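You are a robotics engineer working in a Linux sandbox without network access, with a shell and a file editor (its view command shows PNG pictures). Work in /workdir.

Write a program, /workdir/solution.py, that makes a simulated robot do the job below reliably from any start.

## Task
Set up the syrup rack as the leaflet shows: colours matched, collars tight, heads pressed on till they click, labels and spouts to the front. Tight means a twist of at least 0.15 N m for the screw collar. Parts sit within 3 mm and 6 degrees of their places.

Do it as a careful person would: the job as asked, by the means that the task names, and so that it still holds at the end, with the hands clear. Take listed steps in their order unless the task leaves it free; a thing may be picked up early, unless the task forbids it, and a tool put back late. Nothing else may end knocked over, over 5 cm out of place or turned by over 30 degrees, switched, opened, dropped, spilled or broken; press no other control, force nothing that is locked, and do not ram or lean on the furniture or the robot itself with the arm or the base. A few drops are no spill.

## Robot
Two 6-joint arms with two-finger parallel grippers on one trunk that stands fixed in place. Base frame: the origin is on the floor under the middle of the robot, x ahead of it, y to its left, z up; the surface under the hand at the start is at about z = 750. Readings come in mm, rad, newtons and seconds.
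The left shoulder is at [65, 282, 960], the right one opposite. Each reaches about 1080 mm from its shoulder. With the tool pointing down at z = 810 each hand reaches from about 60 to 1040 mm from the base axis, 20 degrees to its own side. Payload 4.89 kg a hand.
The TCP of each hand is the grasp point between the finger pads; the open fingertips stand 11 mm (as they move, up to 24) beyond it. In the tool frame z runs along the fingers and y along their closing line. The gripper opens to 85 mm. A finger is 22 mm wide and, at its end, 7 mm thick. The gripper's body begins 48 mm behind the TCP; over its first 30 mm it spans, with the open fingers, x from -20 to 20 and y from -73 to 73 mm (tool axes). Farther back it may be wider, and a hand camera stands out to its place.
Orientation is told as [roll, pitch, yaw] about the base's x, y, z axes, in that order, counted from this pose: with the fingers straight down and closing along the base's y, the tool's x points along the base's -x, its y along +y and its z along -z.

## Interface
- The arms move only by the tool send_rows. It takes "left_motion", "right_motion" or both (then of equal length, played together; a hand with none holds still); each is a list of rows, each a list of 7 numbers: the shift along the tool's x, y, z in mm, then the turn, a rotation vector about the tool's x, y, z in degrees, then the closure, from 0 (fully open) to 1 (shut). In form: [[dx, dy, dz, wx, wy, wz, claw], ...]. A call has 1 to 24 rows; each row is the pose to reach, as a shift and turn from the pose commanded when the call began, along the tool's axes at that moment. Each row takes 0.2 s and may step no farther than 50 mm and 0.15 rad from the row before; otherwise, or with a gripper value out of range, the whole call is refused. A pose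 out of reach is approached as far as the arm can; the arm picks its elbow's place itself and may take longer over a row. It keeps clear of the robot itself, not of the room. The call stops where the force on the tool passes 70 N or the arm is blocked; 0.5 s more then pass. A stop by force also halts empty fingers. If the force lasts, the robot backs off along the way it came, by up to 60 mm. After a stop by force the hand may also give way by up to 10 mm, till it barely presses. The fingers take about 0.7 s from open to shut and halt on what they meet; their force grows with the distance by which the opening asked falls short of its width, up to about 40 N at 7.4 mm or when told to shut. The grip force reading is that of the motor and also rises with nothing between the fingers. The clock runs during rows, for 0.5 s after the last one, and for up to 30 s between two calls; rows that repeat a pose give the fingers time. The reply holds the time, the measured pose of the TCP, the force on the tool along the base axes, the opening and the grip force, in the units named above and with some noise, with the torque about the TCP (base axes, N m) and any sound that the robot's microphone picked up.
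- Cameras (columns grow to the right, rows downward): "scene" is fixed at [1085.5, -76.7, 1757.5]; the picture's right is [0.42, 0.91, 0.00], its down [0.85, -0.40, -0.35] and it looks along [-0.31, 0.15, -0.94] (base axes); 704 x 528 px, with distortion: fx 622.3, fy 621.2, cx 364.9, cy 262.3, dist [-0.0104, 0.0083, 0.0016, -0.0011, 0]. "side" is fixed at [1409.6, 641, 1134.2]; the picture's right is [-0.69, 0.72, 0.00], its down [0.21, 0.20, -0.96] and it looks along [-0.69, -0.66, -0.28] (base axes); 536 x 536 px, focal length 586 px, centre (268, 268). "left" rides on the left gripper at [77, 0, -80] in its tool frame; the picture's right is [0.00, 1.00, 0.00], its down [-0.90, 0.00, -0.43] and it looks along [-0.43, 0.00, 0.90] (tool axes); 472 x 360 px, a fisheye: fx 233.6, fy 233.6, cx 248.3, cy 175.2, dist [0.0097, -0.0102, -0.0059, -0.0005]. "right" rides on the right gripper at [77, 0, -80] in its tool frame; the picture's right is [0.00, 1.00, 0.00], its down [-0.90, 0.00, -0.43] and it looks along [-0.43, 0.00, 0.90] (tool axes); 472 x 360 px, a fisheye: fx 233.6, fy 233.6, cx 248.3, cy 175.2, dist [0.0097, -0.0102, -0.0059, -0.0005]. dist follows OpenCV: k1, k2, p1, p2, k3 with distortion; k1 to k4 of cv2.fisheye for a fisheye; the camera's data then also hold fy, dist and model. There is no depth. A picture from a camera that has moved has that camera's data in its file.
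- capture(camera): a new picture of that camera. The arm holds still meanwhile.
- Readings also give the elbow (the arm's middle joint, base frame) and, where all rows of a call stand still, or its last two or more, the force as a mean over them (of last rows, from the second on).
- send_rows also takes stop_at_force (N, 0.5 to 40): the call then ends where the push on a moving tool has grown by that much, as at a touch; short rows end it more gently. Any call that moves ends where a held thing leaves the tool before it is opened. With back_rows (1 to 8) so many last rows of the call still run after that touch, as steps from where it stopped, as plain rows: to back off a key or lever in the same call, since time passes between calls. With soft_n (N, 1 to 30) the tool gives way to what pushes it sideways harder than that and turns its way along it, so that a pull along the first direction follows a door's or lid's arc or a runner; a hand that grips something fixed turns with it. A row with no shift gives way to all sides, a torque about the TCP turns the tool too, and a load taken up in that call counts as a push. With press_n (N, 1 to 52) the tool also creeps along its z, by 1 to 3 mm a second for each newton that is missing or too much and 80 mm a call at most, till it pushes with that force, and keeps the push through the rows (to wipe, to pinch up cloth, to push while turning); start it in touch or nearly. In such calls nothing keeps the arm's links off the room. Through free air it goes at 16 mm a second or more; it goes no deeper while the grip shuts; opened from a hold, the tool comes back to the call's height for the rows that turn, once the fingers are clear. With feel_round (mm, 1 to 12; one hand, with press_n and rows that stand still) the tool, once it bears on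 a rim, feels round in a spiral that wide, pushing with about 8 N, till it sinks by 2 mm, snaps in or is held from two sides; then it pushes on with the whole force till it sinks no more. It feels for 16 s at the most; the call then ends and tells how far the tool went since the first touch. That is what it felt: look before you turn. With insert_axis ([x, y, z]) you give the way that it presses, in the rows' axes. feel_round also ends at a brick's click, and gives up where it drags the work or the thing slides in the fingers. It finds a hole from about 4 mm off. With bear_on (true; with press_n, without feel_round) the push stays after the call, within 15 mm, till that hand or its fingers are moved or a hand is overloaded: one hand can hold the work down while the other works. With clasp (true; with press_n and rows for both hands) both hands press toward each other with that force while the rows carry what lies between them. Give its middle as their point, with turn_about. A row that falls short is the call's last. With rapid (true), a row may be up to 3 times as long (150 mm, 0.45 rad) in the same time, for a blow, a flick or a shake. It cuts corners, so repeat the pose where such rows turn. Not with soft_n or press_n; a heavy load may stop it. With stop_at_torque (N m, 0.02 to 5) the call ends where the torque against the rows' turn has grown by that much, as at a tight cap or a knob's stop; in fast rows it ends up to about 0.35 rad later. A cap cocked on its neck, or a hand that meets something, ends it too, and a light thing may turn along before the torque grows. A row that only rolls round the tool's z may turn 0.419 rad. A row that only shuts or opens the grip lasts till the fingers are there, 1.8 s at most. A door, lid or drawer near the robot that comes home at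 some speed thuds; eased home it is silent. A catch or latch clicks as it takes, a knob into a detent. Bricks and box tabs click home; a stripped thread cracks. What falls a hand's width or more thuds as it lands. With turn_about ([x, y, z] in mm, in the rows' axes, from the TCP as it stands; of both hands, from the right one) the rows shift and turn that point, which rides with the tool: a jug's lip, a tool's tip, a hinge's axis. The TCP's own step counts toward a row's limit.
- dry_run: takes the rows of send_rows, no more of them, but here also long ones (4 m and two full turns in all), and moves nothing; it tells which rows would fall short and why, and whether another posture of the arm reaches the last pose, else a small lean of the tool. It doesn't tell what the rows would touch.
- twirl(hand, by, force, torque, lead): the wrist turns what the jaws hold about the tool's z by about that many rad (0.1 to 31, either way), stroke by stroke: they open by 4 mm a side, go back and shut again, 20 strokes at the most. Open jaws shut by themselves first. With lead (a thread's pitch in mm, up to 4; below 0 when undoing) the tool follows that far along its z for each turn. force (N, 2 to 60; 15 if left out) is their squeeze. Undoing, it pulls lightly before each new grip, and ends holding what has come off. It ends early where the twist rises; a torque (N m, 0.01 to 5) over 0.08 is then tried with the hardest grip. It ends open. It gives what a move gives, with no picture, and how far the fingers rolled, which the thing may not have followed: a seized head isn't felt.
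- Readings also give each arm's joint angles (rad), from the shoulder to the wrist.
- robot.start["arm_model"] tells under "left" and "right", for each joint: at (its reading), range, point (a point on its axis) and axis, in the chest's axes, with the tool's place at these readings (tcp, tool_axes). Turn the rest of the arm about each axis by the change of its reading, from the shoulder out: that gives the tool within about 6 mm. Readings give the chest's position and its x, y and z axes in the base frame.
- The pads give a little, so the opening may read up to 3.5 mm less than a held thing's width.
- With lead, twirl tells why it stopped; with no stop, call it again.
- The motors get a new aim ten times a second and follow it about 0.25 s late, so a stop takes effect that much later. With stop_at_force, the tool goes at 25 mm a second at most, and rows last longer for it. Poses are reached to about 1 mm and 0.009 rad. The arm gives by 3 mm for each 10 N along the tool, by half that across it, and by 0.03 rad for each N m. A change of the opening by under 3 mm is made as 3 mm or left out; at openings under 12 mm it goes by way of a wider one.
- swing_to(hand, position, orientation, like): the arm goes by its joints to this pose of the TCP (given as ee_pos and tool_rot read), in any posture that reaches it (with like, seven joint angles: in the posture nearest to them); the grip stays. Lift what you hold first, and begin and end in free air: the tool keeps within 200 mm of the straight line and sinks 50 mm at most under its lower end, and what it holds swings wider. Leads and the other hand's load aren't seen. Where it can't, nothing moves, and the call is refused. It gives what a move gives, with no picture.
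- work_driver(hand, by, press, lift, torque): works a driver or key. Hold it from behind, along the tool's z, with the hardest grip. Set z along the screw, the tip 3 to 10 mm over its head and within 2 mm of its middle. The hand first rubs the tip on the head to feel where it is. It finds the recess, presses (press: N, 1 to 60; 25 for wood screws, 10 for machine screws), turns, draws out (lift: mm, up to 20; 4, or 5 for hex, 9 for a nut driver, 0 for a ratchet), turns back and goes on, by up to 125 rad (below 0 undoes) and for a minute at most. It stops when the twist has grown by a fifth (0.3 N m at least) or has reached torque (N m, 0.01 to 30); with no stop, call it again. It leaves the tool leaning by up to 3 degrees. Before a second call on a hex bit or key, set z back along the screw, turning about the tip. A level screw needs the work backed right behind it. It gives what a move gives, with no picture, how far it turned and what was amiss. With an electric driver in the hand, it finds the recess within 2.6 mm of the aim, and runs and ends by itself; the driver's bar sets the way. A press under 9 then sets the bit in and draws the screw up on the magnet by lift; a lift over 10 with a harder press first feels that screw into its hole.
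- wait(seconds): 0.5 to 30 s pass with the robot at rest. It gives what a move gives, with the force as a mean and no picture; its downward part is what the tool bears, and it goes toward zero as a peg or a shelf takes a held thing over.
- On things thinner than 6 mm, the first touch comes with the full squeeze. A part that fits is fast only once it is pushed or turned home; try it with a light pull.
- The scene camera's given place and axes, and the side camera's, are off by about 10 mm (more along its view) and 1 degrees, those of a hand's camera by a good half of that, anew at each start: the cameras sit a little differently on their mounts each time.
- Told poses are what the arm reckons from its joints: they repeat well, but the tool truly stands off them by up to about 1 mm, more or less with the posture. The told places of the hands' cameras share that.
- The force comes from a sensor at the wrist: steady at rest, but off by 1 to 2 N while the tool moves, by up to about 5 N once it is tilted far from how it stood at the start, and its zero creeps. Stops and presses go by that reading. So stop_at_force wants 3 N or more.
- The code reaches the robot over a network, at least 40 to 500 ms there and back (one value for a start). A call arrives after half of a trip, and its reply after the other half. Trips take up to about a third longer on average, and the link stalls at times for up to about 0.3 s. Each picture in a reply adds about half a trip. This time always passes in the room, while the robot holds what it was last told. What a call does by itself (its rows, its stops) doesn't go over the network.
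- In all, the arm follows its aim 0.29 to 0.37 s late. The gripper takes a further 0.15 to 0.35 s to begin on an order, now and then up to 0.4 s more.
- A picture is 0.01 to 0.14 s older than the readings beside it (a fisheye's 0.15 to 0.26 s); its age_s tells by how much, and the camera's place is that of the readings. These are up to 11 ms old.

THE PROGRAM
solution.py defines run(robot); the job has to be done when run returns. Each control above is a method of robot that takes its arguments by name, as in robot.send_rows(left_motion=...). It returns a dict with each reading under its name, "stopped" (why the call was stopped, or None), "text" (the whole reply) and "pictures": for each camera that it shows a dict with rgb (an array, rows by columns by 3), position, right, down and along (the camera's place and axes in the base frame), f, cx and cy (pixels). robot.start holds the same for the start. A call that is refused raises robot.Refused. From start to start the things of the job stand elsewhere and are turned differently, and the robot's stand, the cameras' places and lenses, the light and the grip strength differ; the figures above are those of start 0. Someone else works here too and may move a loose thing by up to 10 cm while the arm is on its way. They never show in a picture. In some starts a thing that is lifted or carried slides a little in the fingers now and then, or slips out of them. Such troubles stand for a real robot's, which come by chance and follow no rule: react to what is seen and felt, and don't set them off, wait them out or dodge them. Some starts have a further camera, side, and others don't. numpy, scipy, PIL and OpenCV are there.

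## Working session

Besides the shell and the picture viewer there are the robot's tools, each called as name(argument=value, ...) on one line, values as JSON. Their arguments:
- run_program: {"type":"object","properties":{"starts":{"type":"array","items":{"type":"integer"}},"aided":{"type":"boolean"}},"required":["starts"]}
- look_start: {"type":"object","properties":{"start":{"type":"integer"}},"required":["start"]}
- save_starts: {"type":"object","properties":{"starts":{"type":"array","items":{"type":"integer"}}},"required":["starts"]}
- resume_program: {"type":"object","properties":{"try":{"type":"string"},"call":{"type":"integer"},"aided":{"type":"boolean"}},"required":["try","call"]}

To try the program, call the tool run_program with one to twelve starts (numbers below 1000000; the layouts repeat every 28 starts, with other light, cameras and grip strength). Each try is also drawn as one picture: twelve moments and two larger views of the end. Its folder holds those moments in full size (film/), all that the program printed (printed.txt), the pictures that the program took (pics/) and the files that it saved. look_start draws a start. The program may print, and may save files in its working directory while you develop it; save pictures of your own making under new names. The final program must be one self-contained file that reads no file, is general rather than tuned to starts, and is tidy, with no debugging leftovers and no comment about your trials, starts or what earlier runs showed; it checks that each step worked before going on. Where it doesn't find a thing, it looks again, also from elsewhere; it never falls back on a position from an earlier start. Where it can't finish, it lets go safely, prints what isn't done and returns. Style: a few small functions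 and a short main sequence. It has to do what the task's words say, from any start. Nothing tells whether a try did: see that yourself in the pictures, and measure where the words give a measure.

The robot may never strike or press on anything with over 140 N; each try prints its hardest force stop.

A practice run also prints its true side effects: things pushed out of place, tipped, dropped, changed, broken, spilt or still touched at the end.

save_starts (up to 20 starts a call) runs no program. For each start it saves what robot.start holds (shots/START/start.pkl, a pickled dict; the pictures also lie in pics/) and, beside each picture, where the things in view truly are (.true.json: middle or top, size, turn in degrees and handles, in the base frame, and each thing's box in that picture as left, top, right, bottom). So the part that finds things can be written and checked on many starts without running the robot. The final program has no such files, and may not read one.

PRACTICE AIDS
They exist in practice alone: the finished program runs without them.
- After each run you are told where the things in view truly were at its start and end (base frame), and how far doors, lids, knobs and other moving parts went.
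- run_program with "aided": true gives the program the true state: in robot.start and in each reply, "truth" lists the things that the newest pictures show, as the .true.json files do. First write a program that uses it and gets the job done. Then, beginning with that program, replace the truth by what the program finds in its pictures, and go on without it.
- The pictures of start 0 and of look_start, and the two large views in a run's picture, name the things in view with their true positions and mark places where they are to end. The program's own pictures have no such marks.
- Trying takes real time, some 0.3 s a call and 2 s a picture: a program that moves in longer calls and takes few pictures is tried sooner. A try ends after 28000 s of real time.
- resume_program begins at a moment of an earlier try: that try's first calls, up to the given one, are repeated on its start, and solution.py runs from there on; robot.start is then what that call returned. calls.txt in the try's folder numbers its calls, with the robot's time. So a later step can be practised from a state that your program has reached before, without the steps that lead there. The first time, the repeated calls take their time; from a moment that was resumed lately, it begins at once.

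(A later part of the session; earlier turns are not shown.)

run_program(starts=[2000,2001,2002,2003,2004,2005,2006,2007,2008,2009,2010,2011])

```text
start 2000: the program ran to its end; ended at 1096 s after 374 calls; force stops 0; side effects: none; picture: runs/027_start2000/film.png
truly, at the start (base frame, mm): syrup rack middle [716.0, 62.0, 768.0], turned 174.0 degrees; vanilla flask middle [592.0, -323.0, 775.0], turned -125.0 degrees; cream pump middle [645.0, 310.0, 840.0], turned 90.0 degrees; caramel flask middle [711.0, -148.0, 825.0], turned -142.0 degrees; orange pump middle [645.0, 382.0, 840.0], turned 90.0 degrees; mint flask middle [746.0, -333.0, 775.0], turned 95.0 degrees; green pump middle [645.0, 238.0, 840.0], turned 90.0 degrees; screw collar middle [815.0, 238.0, 766.0], turned 90.0 degrees; cream pump head middle [718.0, 370.0, 768.0], turned -108.0 degrees; screw collar middle [815.0, 310.0, 766.0], turned 90.0 degrees; orange pump head middle [744.0, 238.0, 768.0], turned 90.0 degrees; screw collar middle [815.0, 382.0, 766.0], turned 90.0 degrees; green pump head middle [744.0, 310.0, 768.0], turned 90.0 degrees; coffee cup middle [415.0, 338.0, 784.0], turned 175.0 degrees; leaflet middle [457.0, 20.0, 883.0], turned 87.0 degrees; saucer middle [455.0, 516.0, 761.0], turned -117.0 degrees
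truly, at the end (base frame, mm): syrup rack middle [716.0, 62.0, 768.0], turned 174.0 degrees; vanilla flask middle [787.0, 55.0, 827.0], turned 174.0 degrees; cream pump middle [787.0, 54.0, 858.0], turned -84.0 degrees; caramel flask middle [716.0, 61.0, 827.0], turned 173.0 degrees; orange pump middle [717.0, 61.0, 858.0], turned -106.0 degrees; mint flask middle [645.0, 69.0, 827.0], turned 175.0 degrees; green pump middle [645.0, 69.0, 858.0], turned -94.0 degrees; screw collar middle [645.0, 69.0, 892.0], turned 71.0 degrees; cream pump head middle [788.0, 68.0, 939.0], turned 174.0 degrees; screw collar middle [787.0, 55.0, 892.0], turned 65.0 degrees; orange pump head middle [718.0, 75.0, 939.0], turned 174.0 degrees; screw collar middle [716.0, 61.0, 892.0], turned 65.0 degrees; green pump head middle [646.0, 83.0, 939.0], turned 174.0 degrees; saucer middle [455.0, 516.0, 761.0], turned -117.0 degrees; coffee cup middle [415.0, 338.0, 784.0], turned 175.0 degrees; wooden tray middle [429.0, -369.0, 757.0], turned 92.0 degrees

start 2001: the program ran to its end; ended at 1531 s after 538 calls; force stops 0; side effects: none; picture: runs/027_start2001/film.png
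truly, at the start (base frame, mm): syrup rack middle [746.0, 8.0, 768.0], turned 163.0 degrees; vanilla flask middle [854.0, -238.0, 825.0], turned 76.0 degrees; cream pump middle [645.0, 260.0, 840.0], turned 90.0 degrees; caramel flask middle [622.0, -276.0, 825.0], turned -131.0 degrees; orange pump middle [645.0, 332.0, 840.0], turned 90.0 degrees; mint flask middle [741.0, -278.0, 825.0], turned 29.0 degrees; green pump middle [645.0, 188.0, 840.0], turned 90.0 degrees; screw collar middle [815.0, 188.0, 766.0], turned 90.0 degrees; cream pump head middle [744.0, 332.0, 768.0], turned 90.0 degrees; screw collar middle [815.0, 260.0, 766.0], turned 90.0 degrees; orange pump head middle [744.0, 188.0, 768.0], turned 90.0 degrees; screw collar middle [831.0, 342.0, 766.0], turned 133.0 degrees; green pump head middle [751.0, 271.0, 768.0], turned 138.0 degrees; wide draining board middle [730.0, 260.0, 814.0], turned 90.0 degrees; narrow draining board middle [724.0, -229.0, 753.0], turned 90.0 degrees; leaflet middle [462.0, -22.0, 883.0], turned 94.0 degrees
truly, at the end (base frame, mm): syrup rack middle [730.0, 25.0, 768.0], turned 163.0 degrees; vanilla flask middle [800.0, 4.0, 827.0], turned 164.0 degrees; cream pump middle [800.0, 4.0, 858.0], turned 111.0 degrees; caramel flask middle [729.0, 25.0, 827.0], turned 163.0 degrees; orange pump middle [729.0, 25.0, 858.0], turned -110.0 degrees; mint flask middle [662.0, 46.0, 827.0], turned 164.0 degrees; green pump middle [662.0, 46.0, 858.0], turned -111.0 degrees; screw collar middle [662.0, 46.0, 892.0], turned 58.0 degrees; cream pump head middle [803.0, 18.0, 939.0], turned 164.0 degrees; screw collar middle [729.0, 25.0, 892.0], turned 38.0 degrees; orange pump head middle [631.0, 119.0, 762.0], turned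 126.0 degrees; screw collar middle [800.0, 4.0, 892.0], turned 114.0 degrees; green pump head middle [666.0, 59.0, 939.0], turned 163.0 degrees; saucer middle [423.0, 453.0, 761.0], turned -103.0 degrees; wooden tray middle [435.0, -425.0, 757.0], turned 90.0 degrees; coffee cup middle [394.0, 286.0, 784.0], turned -175.0 degrees
Setback: the orange flask slipped out of the fingers.
Setback: the orange head slipped out of the fingers.
Setback: the orange head has to be taken anew.
Setback: no hand has a free grip on the orange head.
Setback: no hand has a free grip on the orange head.
Setback: no hand has a free grip on the orange head.
Setback: no hand has a free grip on the orange head.
Setback: no hand has a free grip on the orange head.
Setback: no hand has a free grip on the orange head.
Setback: no hand has a free grip on the orange head.
Setback: no hand has a free grip on the orange head.
Setback: no hand has a free grip on the orange head.
Setback: no hand has a free grip on the orange head.
Not done: the orange set, from its head on.

start 2002: the program ran to its end; ended at 1174 s after 412 calls; force stops 0; side effects: none; picture: runs/027_start2002/film.png
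truly, at the start (base frame, mm): syrup rack middle [719.0, 36.0, 768.0], turned -9.0 degrees; vanilla flask middle [709.0, -56.0, 788.0], turned -96.0 degrees; cream pump middle [645.0, 310.0, 840.0], turned 90.0 degrees; caramel flask middle [532.0, -178.0, 818.0], turned 176.0 degrees; orange pump middle [645.0, 382.0, 840.0], turned 90.0 degrees; mint flask middle [673.0, -329.0, 775.0], turned 69.0 degrees; green pump middle [645.0, 238.0, 840.0], turned 90.0 degrees; screw collar middle [815.0, 238.0, 766.0], turned 90.0 degrees; cream pump head middle [744.0, 382.0, 768.0], turned 90.0 degrees; screw collar middle [815.0, 310.0, 766.0], turned 90.0 degrees; orange pump head middle [744.0, 238.0, 768.0], turned 90.0 degrees; screw collar middle [830.0, 391.0, 766.0], turned 108.0 degrees; green pump head middle [744.0, 310.0, 768.0], turned 90.0 degrees; narrow draining board middle [720.0, -190.0, 753.0], turned 90.0 degrees; coffee cup middle [416.0, 340.0, 784.0], turned -180.0 degrees; wide draining board middle [730.0, 310.0, 814.0], turned 90.0 degrees
truly, at the end (base frame, mm): syrup rack middle [719.0, 36.0, 768.0], turned -9.0 degrees; vanilla flask middle [648.0, 46.0, 827.0], turned -9.0 degrees; cream pump middle [648.0, 46.0, 858.0], turned 68.0 degrees; caramel flask middle [719.0, 36.0, 827.0], turned -8.0 degrees; orange pump middle [719.0, 36.0, 858.0], turned 75.0 degrees; mint flask middle [790.0, 25.0, 827.0], turned -8.0 degrees; green pump middle [790.0, 25.0, 858.0], turned 73.0 degrees; screw collar middle [790.0, 25.0, 892.0], turned -108.0 degrees; cream pump head middle [646.0, 33.0, 939.0], turned -9.0 degrees; screw collar middle [719.0, 36.0, 892.0], turned -110.0 degrees; orange pump head middle [717.0, 23.0, 939.0], turned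 -11.0 degrees; screw collar middle [648.0, 46.0, 892.0], turned -102.0 degrees; green pump head middle [788.0, 11.0, 939.0], turned -8.0 degrees; saucer middle [492.0, 511.0, 761.0], turned -75.0 degrees; coffee cup middle [416.0, 340.0, 784.0], turned -180.0 degrees; wooden tray middle [431.0, -380.0, 757.0], turned 91.0 degrees

start 2003: the program ran to its end; ended at 970 s after 360 calls; force stops 0; side effects: none; picture: runs/027_start2003/film.png
truly, at the start (base frame, mm): syrup rack middle [700.0, -23.0, 768.0], turned -7.0 degrees; vanilla flask middle [688.0, -104.0, 797.0], turned -97.0 degrees; cream pump middle [645.0, 260.0, 840.0], turned 90.0 degrees; caramel flask middle [623.0, -274.0, 825.0], turned 69.0 degrees; orange pump middle [645.0, 332.0, 840.0], turned 90.0 degrees; mint flask middle [718.0, -273.0, 825.0], turned -156.0 degrees; green pump middle [645.0, 188.0, 840.0], turned 90.0 degrees; screw collar middle [815.0, 188.0, 766.0], turned 90.0 degrees; cream pump head middle [744.0, 332.0, 768.0], turned 90.0 degrees; screw collar middle [815.0, 260.0, 766.0], turned 90.0 degrees; orange pump head middle [744.0, 188.0, 768.0], turned 90.0 degrees; screw collar middle [815.0, 332.0, 766.0], turned 90.0 degrees; green pump head middle [744.0, 260.0, 768.0], turned 90.0 degrees; leaflet middle [440.0, 0.0, 883.0], turned 90.0 degrees; coffee cup middle [419.0, 292.0, 784.0], turned 177.0 degrees; wide draining board middle [730.0, 260.0, 814.0], turned 90.0 degrees
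truly, at the end (base frame, mm): syrup rack middle [700.0, -23.0, 768.0], turned -7.0 degrees; vanilla flask middle [629.0, -14.0, 827.0], turned -7.0 degrees; cream pump middle [630.0, -14.0, 858.0], turned 79.0 degrees; caramel flask middle [699.0, -23.0, 827.0], turned -8.0 degrees; orange pump middle [699.0, -23.0, 858.0], turned 95.0 degrees; mint flask middle [771.0, -32.0, 827.0], turned -7.0 degrees; green pump middle [770.0, -33.0, 858.0], turned 87.0 degrees; screw collar middle [629.0, -14.0, 892.0], turned -122.0 degrees; cream pump head middle [628.0, -28.0, 939.0], turned -7.0 degrees; screw collar middle [771.0, -32.0, 892.0], turned -117.0 degrees; orange pump head middle [698.0, -37.0, 939.0], turned -7.0 degrees; screw collar middle [699.0, -23.0, 892.0], turned -117.0 degrees; green pump head middle [769.0, -46.0, 939.0], turned -6.0 degrees; saucer middle [425.0, 459.0, 761.0], turned -76.0 degrees; wooden tray middle [418.0, -409.0, 757.0], turned 83.0 degrees; coffee cup middle [419.0, 292.0, 784.0], turned 177.0 degrees

start 2004: the program ran to its end; ended at 2874 s after 949 calls; force stops 0; side effects: syrup flask vanilla on the floor; picture: runs/027_start2004/film.png
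truly, at the start (base frame, mm): syrup rack middle [734.0, -29.0, 768.0], turned -141.0 degrees; vanilla flask middle [850.0, -297.0, 825.0], turned 103.0 degrees; cream pump middle [645.0, 260.0, 840.0], turned 90.0 degrees; caramel flask middle [611.0, -297.0, 825.0], turned -151.0 degrees; orange pump middle [645.0, 332.0, 840.0], turned 90.0 degrees; mint flask middle [716.0, -264.0, 825.0], turned 115.0 degrees; green pump middle [645.0, 188.0, 840.0], turned 90.0 degrees; screw collar middle [815.0, 188.0, 766.0], turned 90.0 degrees; cream pump head middle [724.0, 339.0, 768.0], turned 46.0 degrees; screw collar middle [815.0, 260.0, 766.0], turned 90.0 degrees; orange pump head middle [744.0, 188.0, 768.0], turned 90.0 degrees; screw collar middle [805.0, 344.0, 766.0], turned 10.0 degrees; green pump head middle [744.0, 260.0, 768.0], turned 90.0 degrees; leaflet middle [454.0, -29.0, 883.0], turned 91.0 degrees; narrow draining board middle [717.0, -288.0, 753.0], turned 87.0 degrees; wide draining board middle [730.0, 260.0, 814.0], turned 90.0 degrees
truly, at the end (base frame, mm): syrup rack middle [734.0, -29.0, 768.0], turned -141.0 degrees; vanilla flask middle [1481.0, -39.0, 25.0], turned -141.0 degrees; cream pump middle [644.0, 261.0, 840.0], turned 90.0 degrees; caramel flask middle [734.0, -29.0, 827.0], turned -142.0 degrees; orange pump middle [734.0, -29.0, 858.0], turned 39.0 degrees; mint flask middle [677.0, -74.0, 827.0], turned -141.0 degrees; green pump middle [677.0, -74.0, 858.0], turned 15.0 degrees; screw collar middle [677.0, -74.0, 892.0], turned 113.0 degrees; cream pump head middle [723.0, 340.0, 768.0], turned 46.0 degrees; screw collar middle [734.0, -29.0, 892.0], turned 115.0 degrees; orange pump head middle [725.0, -18.0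, 939.0], turned -141.0 degrees; screw collar middle [804.0, 343.0, 766.0], turned 10.0 degrees; green pump head middle [669.0, -64.0, 939.0], turned -140.0 degrees; saucer middle [466.0, 474.0, 761.0], turned -102.0 degrees; wooden tray middle [376.0, -423.0, 757.0], turned 95.0 degrees; coffee cup middle [416.0, 290.0, 784.0], turned -180.0 degrees
Setback: the cream flask slipped out of the fingers.
Setback: the cream flask is nowhere to be seen.
Setback: the cream flask is nowhere to be seen.
Setback: the right hand fell short of its aim.
Setback: the right hand fell short of its aim.
Setback: the right hand fell short of its aim.
Setback: the cream flask is not where it was.
Setback: the cream flask is nowhere to be seen.
Setback: the cream flask is not where it was.
Setback: the cream flask is nowhere to be seen.
Setback: the cream flask is nowhere to be seen.
Setback: the cream flask is nowhere to be seen.
Setback: the orange flask slipped out of the fingers.
Not done: the cream set, from its flask on.

start 2005: the program ran to its end; ended at 1411 s after 520 calls; force stops 0; side effects: none; picture: runs/027_start2005/film.png
truly, at the start (base frame, mm): syrup rack middle [778.0, -39.0, 768.0], turned -166.0 degrees; vanilla flask middle [854.0, -260.0, 825.0], turned -142.0 degrees; cream pump middle [695.0, 210.0, 840.0], turned 90.0 degrees; caramel flask middle [686.0, -243.0, 825.0], turned -54.0 degrees; orange pump middle [695.0, 282.0, 840.0], turned 90.0 degrees; mint flask middle [767.0, -237.0, 825.0], turned -1.0 degrees; green pump middle [695.0, 138.0, 840.0], turned 90.0 degrees; screw collar middle [875.0, 136.0, 766.0], turned 127.0 degrees; cream pump head middle [794.0, 282.0, 768.0], turned 90.0 degrees; screw collar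 middle [865.0, 210.0, 766.0], turned 90.0 degrees; orange pump head middle [794.0, 138.0, 768.0], turned 90.0 degrees; screw collar middle [865.0, 282.0, 766.0], turned 90.0 degrees; green pump head middle [792.0, 198.0, 768.0], turned -46.0 degrees; narrow draining board middle [762.0, -276.0, 753.0], turned 86.0 degrees; coffee cup middle [490.0, 237.0, 784.0], turned -174.0 degrees; leaflet middle [490.0, -50.0, 883.0], turned 90.0 degrees
truly, at the end (base frame, mm): syrup rack middle [737.0, 2.0, 768.0], turned -166.0 degrees; vanilla flask middle [806.0, 20.0, 827.0], turned -165.0 degrees; cream pump middle [806.0, 20.0, 858.0], turned 113.0 degrees; caramel flask middle [737.0, 1.0, 827.0], turned -167.0 degrees; orange pump middle [737.0, 1.0, 858.0], turned -100.0 degrees; mint flask middle [668.0, -16.0, 827.0], turned -165.0 degrees; green pump middle [668.0, -17.0, 858.0], turned -69.0 degrees; screw collar middle [737.0, 1.0, 892.0], turned 116.0 degrees; cream pump head middle [804.0, 33.0, 939.0], turned -169.0 degrees; screw collar middle [668.0, -16.0, 892.0], turned 73.0 degrees; orange pump head middle [734.0, 14.0, 939.0], turned -166.0 degrees; screw collar middle [806.0, 20.0, 892.0], turned 92.0 degrees; green pump head middle [665.0, -4.0, 939.0], turned -166.0 degrees; wooden tray middle [458.0, -446.0, 757.0], turned 82.0 degrees; saucer middle [523.0, 417.0, 761.0], turned -96.0 degrees
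Setback: the cream flask slipped out of the fingers.
Setback: the right hand was stopped on its way.

start 2006: the program ran to its end; ended at 1230 s after 463 calls; force stops 0; side effects: none; picture: runs/027_start2006/film.png
truly, at the start (base frame, mm): syrup rack middle [713.0, 69.0, 768.0], turned -178.0 degrees; vanilla flask middle [752.0, -283.0, 825.0], turned 85.0 degrees; cream pump middle [645.0, 260.0, 840.0], turned 90.0 degrees; caramel flask middle [594.0, -263.0, 825.0], turned 66.0 degrees; orange pump middle [645.0, 332.0, 840.0], turned 90.0 degrees; mint flask middle [725.0, -200.0, 825.0], turned 9.0 degrees; green pump middle [645.0, 188.0, 840.0], turned 90.0 degrees; screw collar middle [815.0, 188.0, 766.0], turned 90.0 degrees; cream pump head middle [746.0, 345.0, 768.0], turned -130.0 degrees; screw collar middle [815.0, 260.0, 766.0], turned 90.0 degrees; orange pump head middle [759.0, 193.0, 768.0], turned 145.0 degrees; screw collar middle [811.0, 319.0, 766.0], turned -33.0 degrees; green pump head middle [735.0, 266.0, 768.0], turned -142.0 degrees; leaflet middle [440.0, 0.0, 883.0], turned 90.0 degrees; wide draining board middle [730.0, 260.0, 814.0], turned 90.0 degrees; coffee cup middle [416.0, 288.0, 784.0], turned 175.0 degrees
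truly, at the end (base frame, mm): syrup rack middle [713.0, 69.0, 768.0], turned -178.0 degrees; vanilla flask middle [784.0, 71.0, 827.0], turned -178.0 degrees; cream pump middle [784.0, 71.0, 858.0], turned -90.0 degrees; caramel flask middle [712.0, 68.0, 827.0], turned -177.0 degrees; orange pump middle [713.0, 68.0, 858.0], turned -72.0 degrees; mint flask middle [642.0, 66.0, 827.0], turned -178.0 degrees; green pump middle [642.0, 66.0, 858.0], turned -91.0 degrees; screw collar middle [642.0, 66.0, 892.0], turned 71.0 degrees; cream pump head middle [784.0, 85.0, 939.0], turned -178.0 degrees; screw collar middle [784.0, 71.0, 892.0], turned 74.0 degrees; orange pump head middle [712.0, 82.0, 939.0], turned -179.0 degrees; screw collar middle [712.0, 68.0, 892.0], turned -49.0 degrees; green pump head middle [641.0, 79.0, 939.0], turned -177.0 degrees; saucer middle [460.0, 484.0, 761.0], turned -73.0 degrees; wooden tray middle [372.0, -396.0, 757.0], turned 86.0 degrees; coffee cup middle [416.0, 288.0, 784.0], turned 175.0 degrees
Setback: the cream head slipped out of the fingers.
Setback: the cream head has to be taken anew.
Setback: the cream head has to be taken anew.
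Setback: the cream head slipped out of the fingers.
Setback: the cream head has to be taken anew.

start 2007: the program ran to its end; ended at 1087 s after 370 calls; force stops 0; side effects: none; picture: runs/027_start2007/film.png
truly, at the start (base frame, mm): syrup rack middle [721.0, -2.0, 768.0], turned -47.0 degrees; vanilla flask middle [808.0, -230.0, 825.0], turned 87.0 degrees; cream pump middle [645.0, 260.0, 840.0], turned 90.0 degrees; caramel flask middle [665.0, -304.0, 825.0], turned 48.0 degrees; orange pump middle [645.0, 332.0, 840.0], turned 90.0 degrees; mint flask middle [788.0, -156.0, 785.0], turned 128.0 degrees; green pump middle [645.0, 188.0, 840.0], turned 90.0 degrees; screw collar middle [815.0, 188.0, 766.0], turned 90.0 degrees; cream pump head middle [744.0, 332.0, 768.0], turned 90.0 degrees; screw collar middle [815.0, 260.0, 766.0], turned 90.0 degrees; orange pump head middle [744.0, 188.0, 768.0], turned 90.0 degrees; screw collar middle [815.0, 332.0, 766.0], turned 90.0 degrees; green pump head middle [744.0, 260.0, 768.0], turned 90.0 degrees; coffee cup middle [452.0, 283.0, 784.0], turned -176.0 degrees; wide draining board middle [730.0, 260.0, 814.0], turned 90.0 degrees; leaflet middle [447.0, -19.0, 883.0], turned 89.0 degrees
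truly, at the end (base frame, mm): syrup rack middle [721.0, -2.0, 768.0], turned -47.0 degrees; vanilla flask middle [673.0, 51.0, 827.0], turned -47.0 degrees; cream pump middle [673.0, 52.0, 858.0], turned 31.0 degrees; caramel flask middle [722.0, -2.0, 827.0], turned -46.0 degrees; orange pump middle [722.0, -2.0, 858.0], turned 73.0 degrees; mint flask middle [770.0, -54.0, 827.0], turned -48.0 degrees; green pump middle [770.0, -54.0, 858.0], turned 71.0 degrees; screw collar middle [770.0, -54.0, 892.0], turned -156.0 degrees; cream pump head middle [664.0, 42.0, 939.0], turned -44.0 degrees; screw collar middle [722.0, -2.0, 892.0], turned -162.0 degrees; orange pump head middle [711.0, -11.0, 939.0], turned -50.0 degrees; screw collar middle [673.0, 51.0, 892.0], turned -157.0 degrees; green pump head middle [760.0, -63.0, 939.0], turned -48.0 degrees; saucer middle [421.0, 460.0, 761.0], turned -101.0 degrees; wooden tray middle [381.0, -410.0, 757.0], turned 88.0 degrees; coffee cup middle [452.0, 283.0, 784.0], turned -176.0 degrees

start 2008: the program ran to its end; ended at 962 s after 352 calls; force stops 0; side effects: none; picture: runs/027_start2008/film.png
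truly, at the start (base frame, mm): syrup rack middle [723.0, -64.0, 768.0], turned 129.0 degrees; vanilla flask middle [707.0, -260.0, 825.0], turned 13.0 degrees; cream pump middle [645.0, 210.0, 840.0], turned 90.0 degrees; caramel flask middle [607.0, -272.0, 825.0], turned 95.0 degrees; orange pump middle [645.0, 282.0, 840.0], turned 90.0 degrees; mint flask middle [697.0, -336.0, 825.0], turned -115.0 degrees; green pump middle [645.0, 138.0, 840.0], turned 90.0 degrees; screw collar middle [815.0, 138.0, 766.0], turned 90.0 degrees; cream pump head middle [744.0, 282.0, 768.0], turned 90.0 degrees; screw collar middle [815.0, 210.0, 766.0], turned 90.0 degrees; orange pump head middle [747.0, 150.0, 768.0], turned -137.0 degrees; screw collar middle [815.0, 282.0, 766.0], turned 90.0 degrees; green pump head middle [744.0, 210.0, 768.0], turned 90.0 degrees; wide draining board middle [730.0, 210.0, 814.0], turned 90.0 degrees; leaflet middle [440.0, -50.0, 883.0], turned 90.0 degrees; coffee cup middle [416.0, 238.0, 784.0], turned 175.0 degrees
truly, at the end (base frame, mm): syrup rack middle [690.0, -41.0, 768.0], turned 129.0 degrees; vanilla flask middle [736.0, -96.0, 827.0], turned 130.0 degrees; cream pump middle [736.0, -96.0, 858.0], turned -134.0 degrees; caramel flask middle [691.0, -41.0, 827.0], turned 129.0 degrees; orange pump middle [691.0, -41.0, 858.0], turned -142.0 degrees; mint flask middle [645.0, 15.0, 827.0], turned 130.0 degrees; green pump middle [646.0, 15.0, 858.0], turned -103.0 degrees; screw collar middle [645.0, 15.0, 892.0], turned 30.0 degrees; cream pump head middle [747.0, -87.0, 939.0], turned 128.0 degrees; screw collar middle [691.0, -41.0, 892.0], turned 56.0 degrees; orange pump head middle [702.0, -32.0, 939.0], turned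 129.0 degrees; screw collar middle [736.0, -96.0, 892.0], turned 42.0 degrees; green pump head middle [657.0, 23.0, 939.0], turned 127.0 degrees; wooden tray middle [383.0, -461.0, 757.0], turned 94.0 degrees; saucer middle [415.0, 404.0, 761.0], turned -80.0 degrees; coffee cup middle [416.0, 238.0, 784.0], turned 175.0 degrees

start 2009: the program ran to its end; ended at 1080 s after 415 calls; force stops 0; side effects: none; picture: runs/027_start2009/film.png
truly, at the start (base frame, mm): syrup rack middle [727.0, -102.0, 768.0], turned 73.0 degrees; vanilla flask middle [899.0, -345.0, 825.0], turned -172.0 degrees; cream pump middle [695.0, 160.0, 840.0], turned 90.0 degrees; caramel flask middle [718.0, -310.0, 825.0], turned 132.0 degrees; orange pump middle [695.0, 232.0, 840.0], turned 90.0 degrees; mint flask middle [801.0, -478.0, 775.0], turned -5.0 degrees; green pump middle [695.0, 88.0, 840.0], turned 90.0 degrees; screw collar middle [865.0, 88.0, 766.0], turned 90.0 degrees; cream pump head middle [804.0, 217.0, 768.0], turned 36.0 degrees; screw collar middle [865.0, 160.0, 766.0], turned 90.0 degrees; orange pump head middle [794.0, 88.0, 768.0], turned 90.0 degrees; screw collar middle [865.0, 232.0, 766.0], turned 90.0 degrees; green pump head middle [794.0, 160.0, 768.0], turned 90.0 degrees; wide draining board middle [780.0, 160.0, 814.0], turned 90.0 degrees; coffee cup middle [452.0, 192.0, 784.0], turned -177.0 degrees; narrow draining board middle [782.0, -332.0, 753.0], turned 93.0 degrees
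truly, at the end (base frame, mm): syrup rack middle [719.0, -94.0, 768.0], turned 61.0 degrees; vanilla flask middle [684.0, -157.0, 827.0], turned 61.0 degrees; cream pump middle [685.0, -157.0, 858.0], turned 151.0 degrees; caramel flask middle [719.0, -94.0, 827.0], turned 60.0 degrees; orange pump middle [718.0, -94.0, 858.0], turned 140.0 degrees; mint flask middle [754.0, -31.0, 827.0], turned 63.0 degrees; green pump middle [754.0, -31.0, 858.0], turned 157.0 degrees; screw collar middle [684.0, -157.0, 892.0], turned -48.0 degrees; cream pump head middle [696.0, -164.0, 939.0], turned 59.0 degrees; screw collar middle [719.0, -94.0, 892.0], turned -38.0 degrees; orange pump head middle [730.0, -100.0, 939.0], turned 63.0 degrees; screw collar middle [754.0, -31.0, 892.0], turned -35.0 degrees; green pump head middle [766.0, -37.0, 939.0], turned 60.0 degrees; wooden tray middle [476.0, -525.0, 757.0], turned 93.0 degrees; saucer middle [554.0, 370.0, 761.0], turned -93.0 degrees

start 2010: the program ran to its end; ended at 1129 s after 429 calls; force stops 0; side effects: none; picture: runs/027_start2010/film.png
truly, at the start (base frame, mm): syrup rack middle [783.0, 89.0, 768.0], turned 107.0 degrees; vanilla flask middle [922.0, -157.0, 825.0], turned -92.0 degrees; cream pump middle [745.0, 360.0, 840.0], turned 90.0 degrees; caramel flask middle [678.0, -278.0, 775.0], turned 91.0 degrees; orange pump middle [745.0, 432.0, 840.0], turned 90.0 degrees; mint flask middle [771.0, -41.0, 808.0], turned -25.0 degrees; green pump middle [745.0, 288.0, 840.0], turned 90.0 degrees; screw collar middle [915.0, 288.0, 766.0], turned 90.0 degrees; cream pump head middle [856.0, 455.0, 768.0], turned 127.0 degrees; screw collar middle [915.0, 360.0, 766.0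], turned 90.0 degrees; orange pump head middle [844.0, 288.0, 768.0], turned 90.0 degrees; screw collar middle [915.0, 432.0, 766.0], turned 90.0 degrees; green pump head middle [844.0, 360.0, 768.0], turned 90.0 degrees; coffee cup middle [531.0, 389.0, 784.0], turned 177.0 degrees; cloth napkin middle [385.0, 429.0, 752.0], its own corners [[336.0, 490.0, 751.0], [330.0, 476.0, 753.0], [335.0, 478.0, 753.0], [336.0, 483.0, 755.0]], 28% lying open; leaflet middle [540.0, 100.0, 883.0], turned 90.0 degrees
truly, at the end (base frame, mm): syrup rack middle [757.0, 65.0, 768.0], turned 108.0 degrees; vanilla flask middle [778.0, -4.0, 827.0], turned 107.0 degrees; cream pump middle [778.0, -5.0, 858.0], turned -171.0 degrees; caramel flask middle [757.0, 64.0, 827.0], turned 107.0 degrees; orange pump middle [756.0, 64.0, 858.0], turned -155.0 degrees; mint flask middle [735.0, 133.0, 827.0], turned 110.0 degrees; green pump middle [736.0, 133.0, 858.0], turned -171.0 degrees; screw collar middle [735.0, 133.0, 892.0], turned 2.0 degrees; cream pump head middle [791.0, -1.0, 939.0], turned 107.0 degrees; screw collar middle [757.0, 64.0, 892.0], turned 0.0 degrees; orange pump head middle [769.0, 68.0, 939.0], turned 107.0 degrees; screw collar middle [778.0, -4.0, 892.0], turned -32.0 degrees; green pump head middle [749.0, 137.0, 939.0], turned 109.0 degrees; cloth napkin middle [385.0, 429.0, 752.0], its own corners [[336.0, 490.0, 751.0], [330.0, 476.0, 753.0], [335.0, 478.0, 753.0], [336.0, 483.0, 755.0]], 28% lying open; coffee cup middle [531.0, 389.0, 784.0], turned 177.0 degrees; saucer middle [544.0, 541.0, 761.0], turned -88.0 degrees

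start 2011: the program ran to its end; ended at 1441 s after 547 calls; force stops 0; side effects: none; picture: runs/027_start2011/film.png
truly, at the start (base frame, mm): syrup rack middle [785.0, -12.0, 768.0], turned -161.0 degrees; vanilla flask middle [959.0, -439.0, 775.0], turned -84.0 degrees; cream pump middle [745.0, 210.0, 840.0], turned 90.0 degrees; caramel flask middle [729.0, -143.0, 787.0], turned 104.0 degrees; orange pump middle [745.0, 282.0, 840.0], turned 90.0 degrees; mint flask middle [879.0, -341.0, 825.0], turned -165.0 degrees; green pump middle [745.0, 138.0, 840.0], turned 90.0 degrees; screw collar middle [915.0, 138.0, 766.0], turned 90.0 degrees; cream pump head middle [844.0, 282.0, 768.0], turned 90.0 degrees; screw collar middle [915.0, 210.0, 766.0], turned 90.0 degrees; orange pump head middle [844.0, 138.0, 768.0], turned 90.0 degrees; screw collar middle [915.0, 282.0, 766.0], turned 90.0 degrees; green pump head middle [844.0, 210.0, 768.0], turned 90.0 degrees; leaflet middle [540.0, -50.0, 883.0], turned 90.0 degrees; coffee cup middle [506.0, 240.0, 784.0], turned -180.0 degrees; saucer middle [530.0, 423.0, 761.0], turned -83.0 degrees
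truly, at the end (base frame, mm): syrup rack middle [745.0, -32.0, 768.0], turned -125.0 degrees; vanilla flask middle [786.0, 26.0, 827.0], turned -125.0 degrees; cream pump middle [786.0, 26.0, 858.0], turned 34.0 degrees; caramel flask middle [746.0, -32.0, 827.0], turned -125.0 degrees; orange pump middle [746.0, -32.0, 858.0], turned -61.0 degrees; mint flask middle [704.0, -92.0, 827.0], turned -124.0 degrees; green pump middle [704.0, -92.0, 858.0], turned -36.0 degrees; screw collar middle [704.0, -92.0, 892.0], turned 127.0 degrees; cream pump head middle [774.0, 33.0, 939.0], turned -124.0 degrees; screw collar middle [786.0, 26.0, 892.0], turned 135.0 degrees; orange pump head middle [735.0, -24.0, 939.0], turned -127.0 degrees; screw collar middle [746.0, -32.0, 892.0], turned 94.0 degrees; green pump head middle [693.0, -85.0, 940.0], turned -123.0 degrees; wooden tray middle [528.0, -475.0, 757.0], turned 89.0 degrees; saucer middle [530.0, 423.0, 761.0], turned -83.0 degrees; cloth napkin middle [385.0, 279.0, 752.0], its own corners [[336.0, 340.0, 751.0], [330.0, 326.0, 753.0], [335.0, 328.0, 753.0], [336.0, 333.0, 755.0]], 28% lying open
Setback: the green flask slipped out of the fingers.
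Setback: the collar slipped out of the fingers.
```

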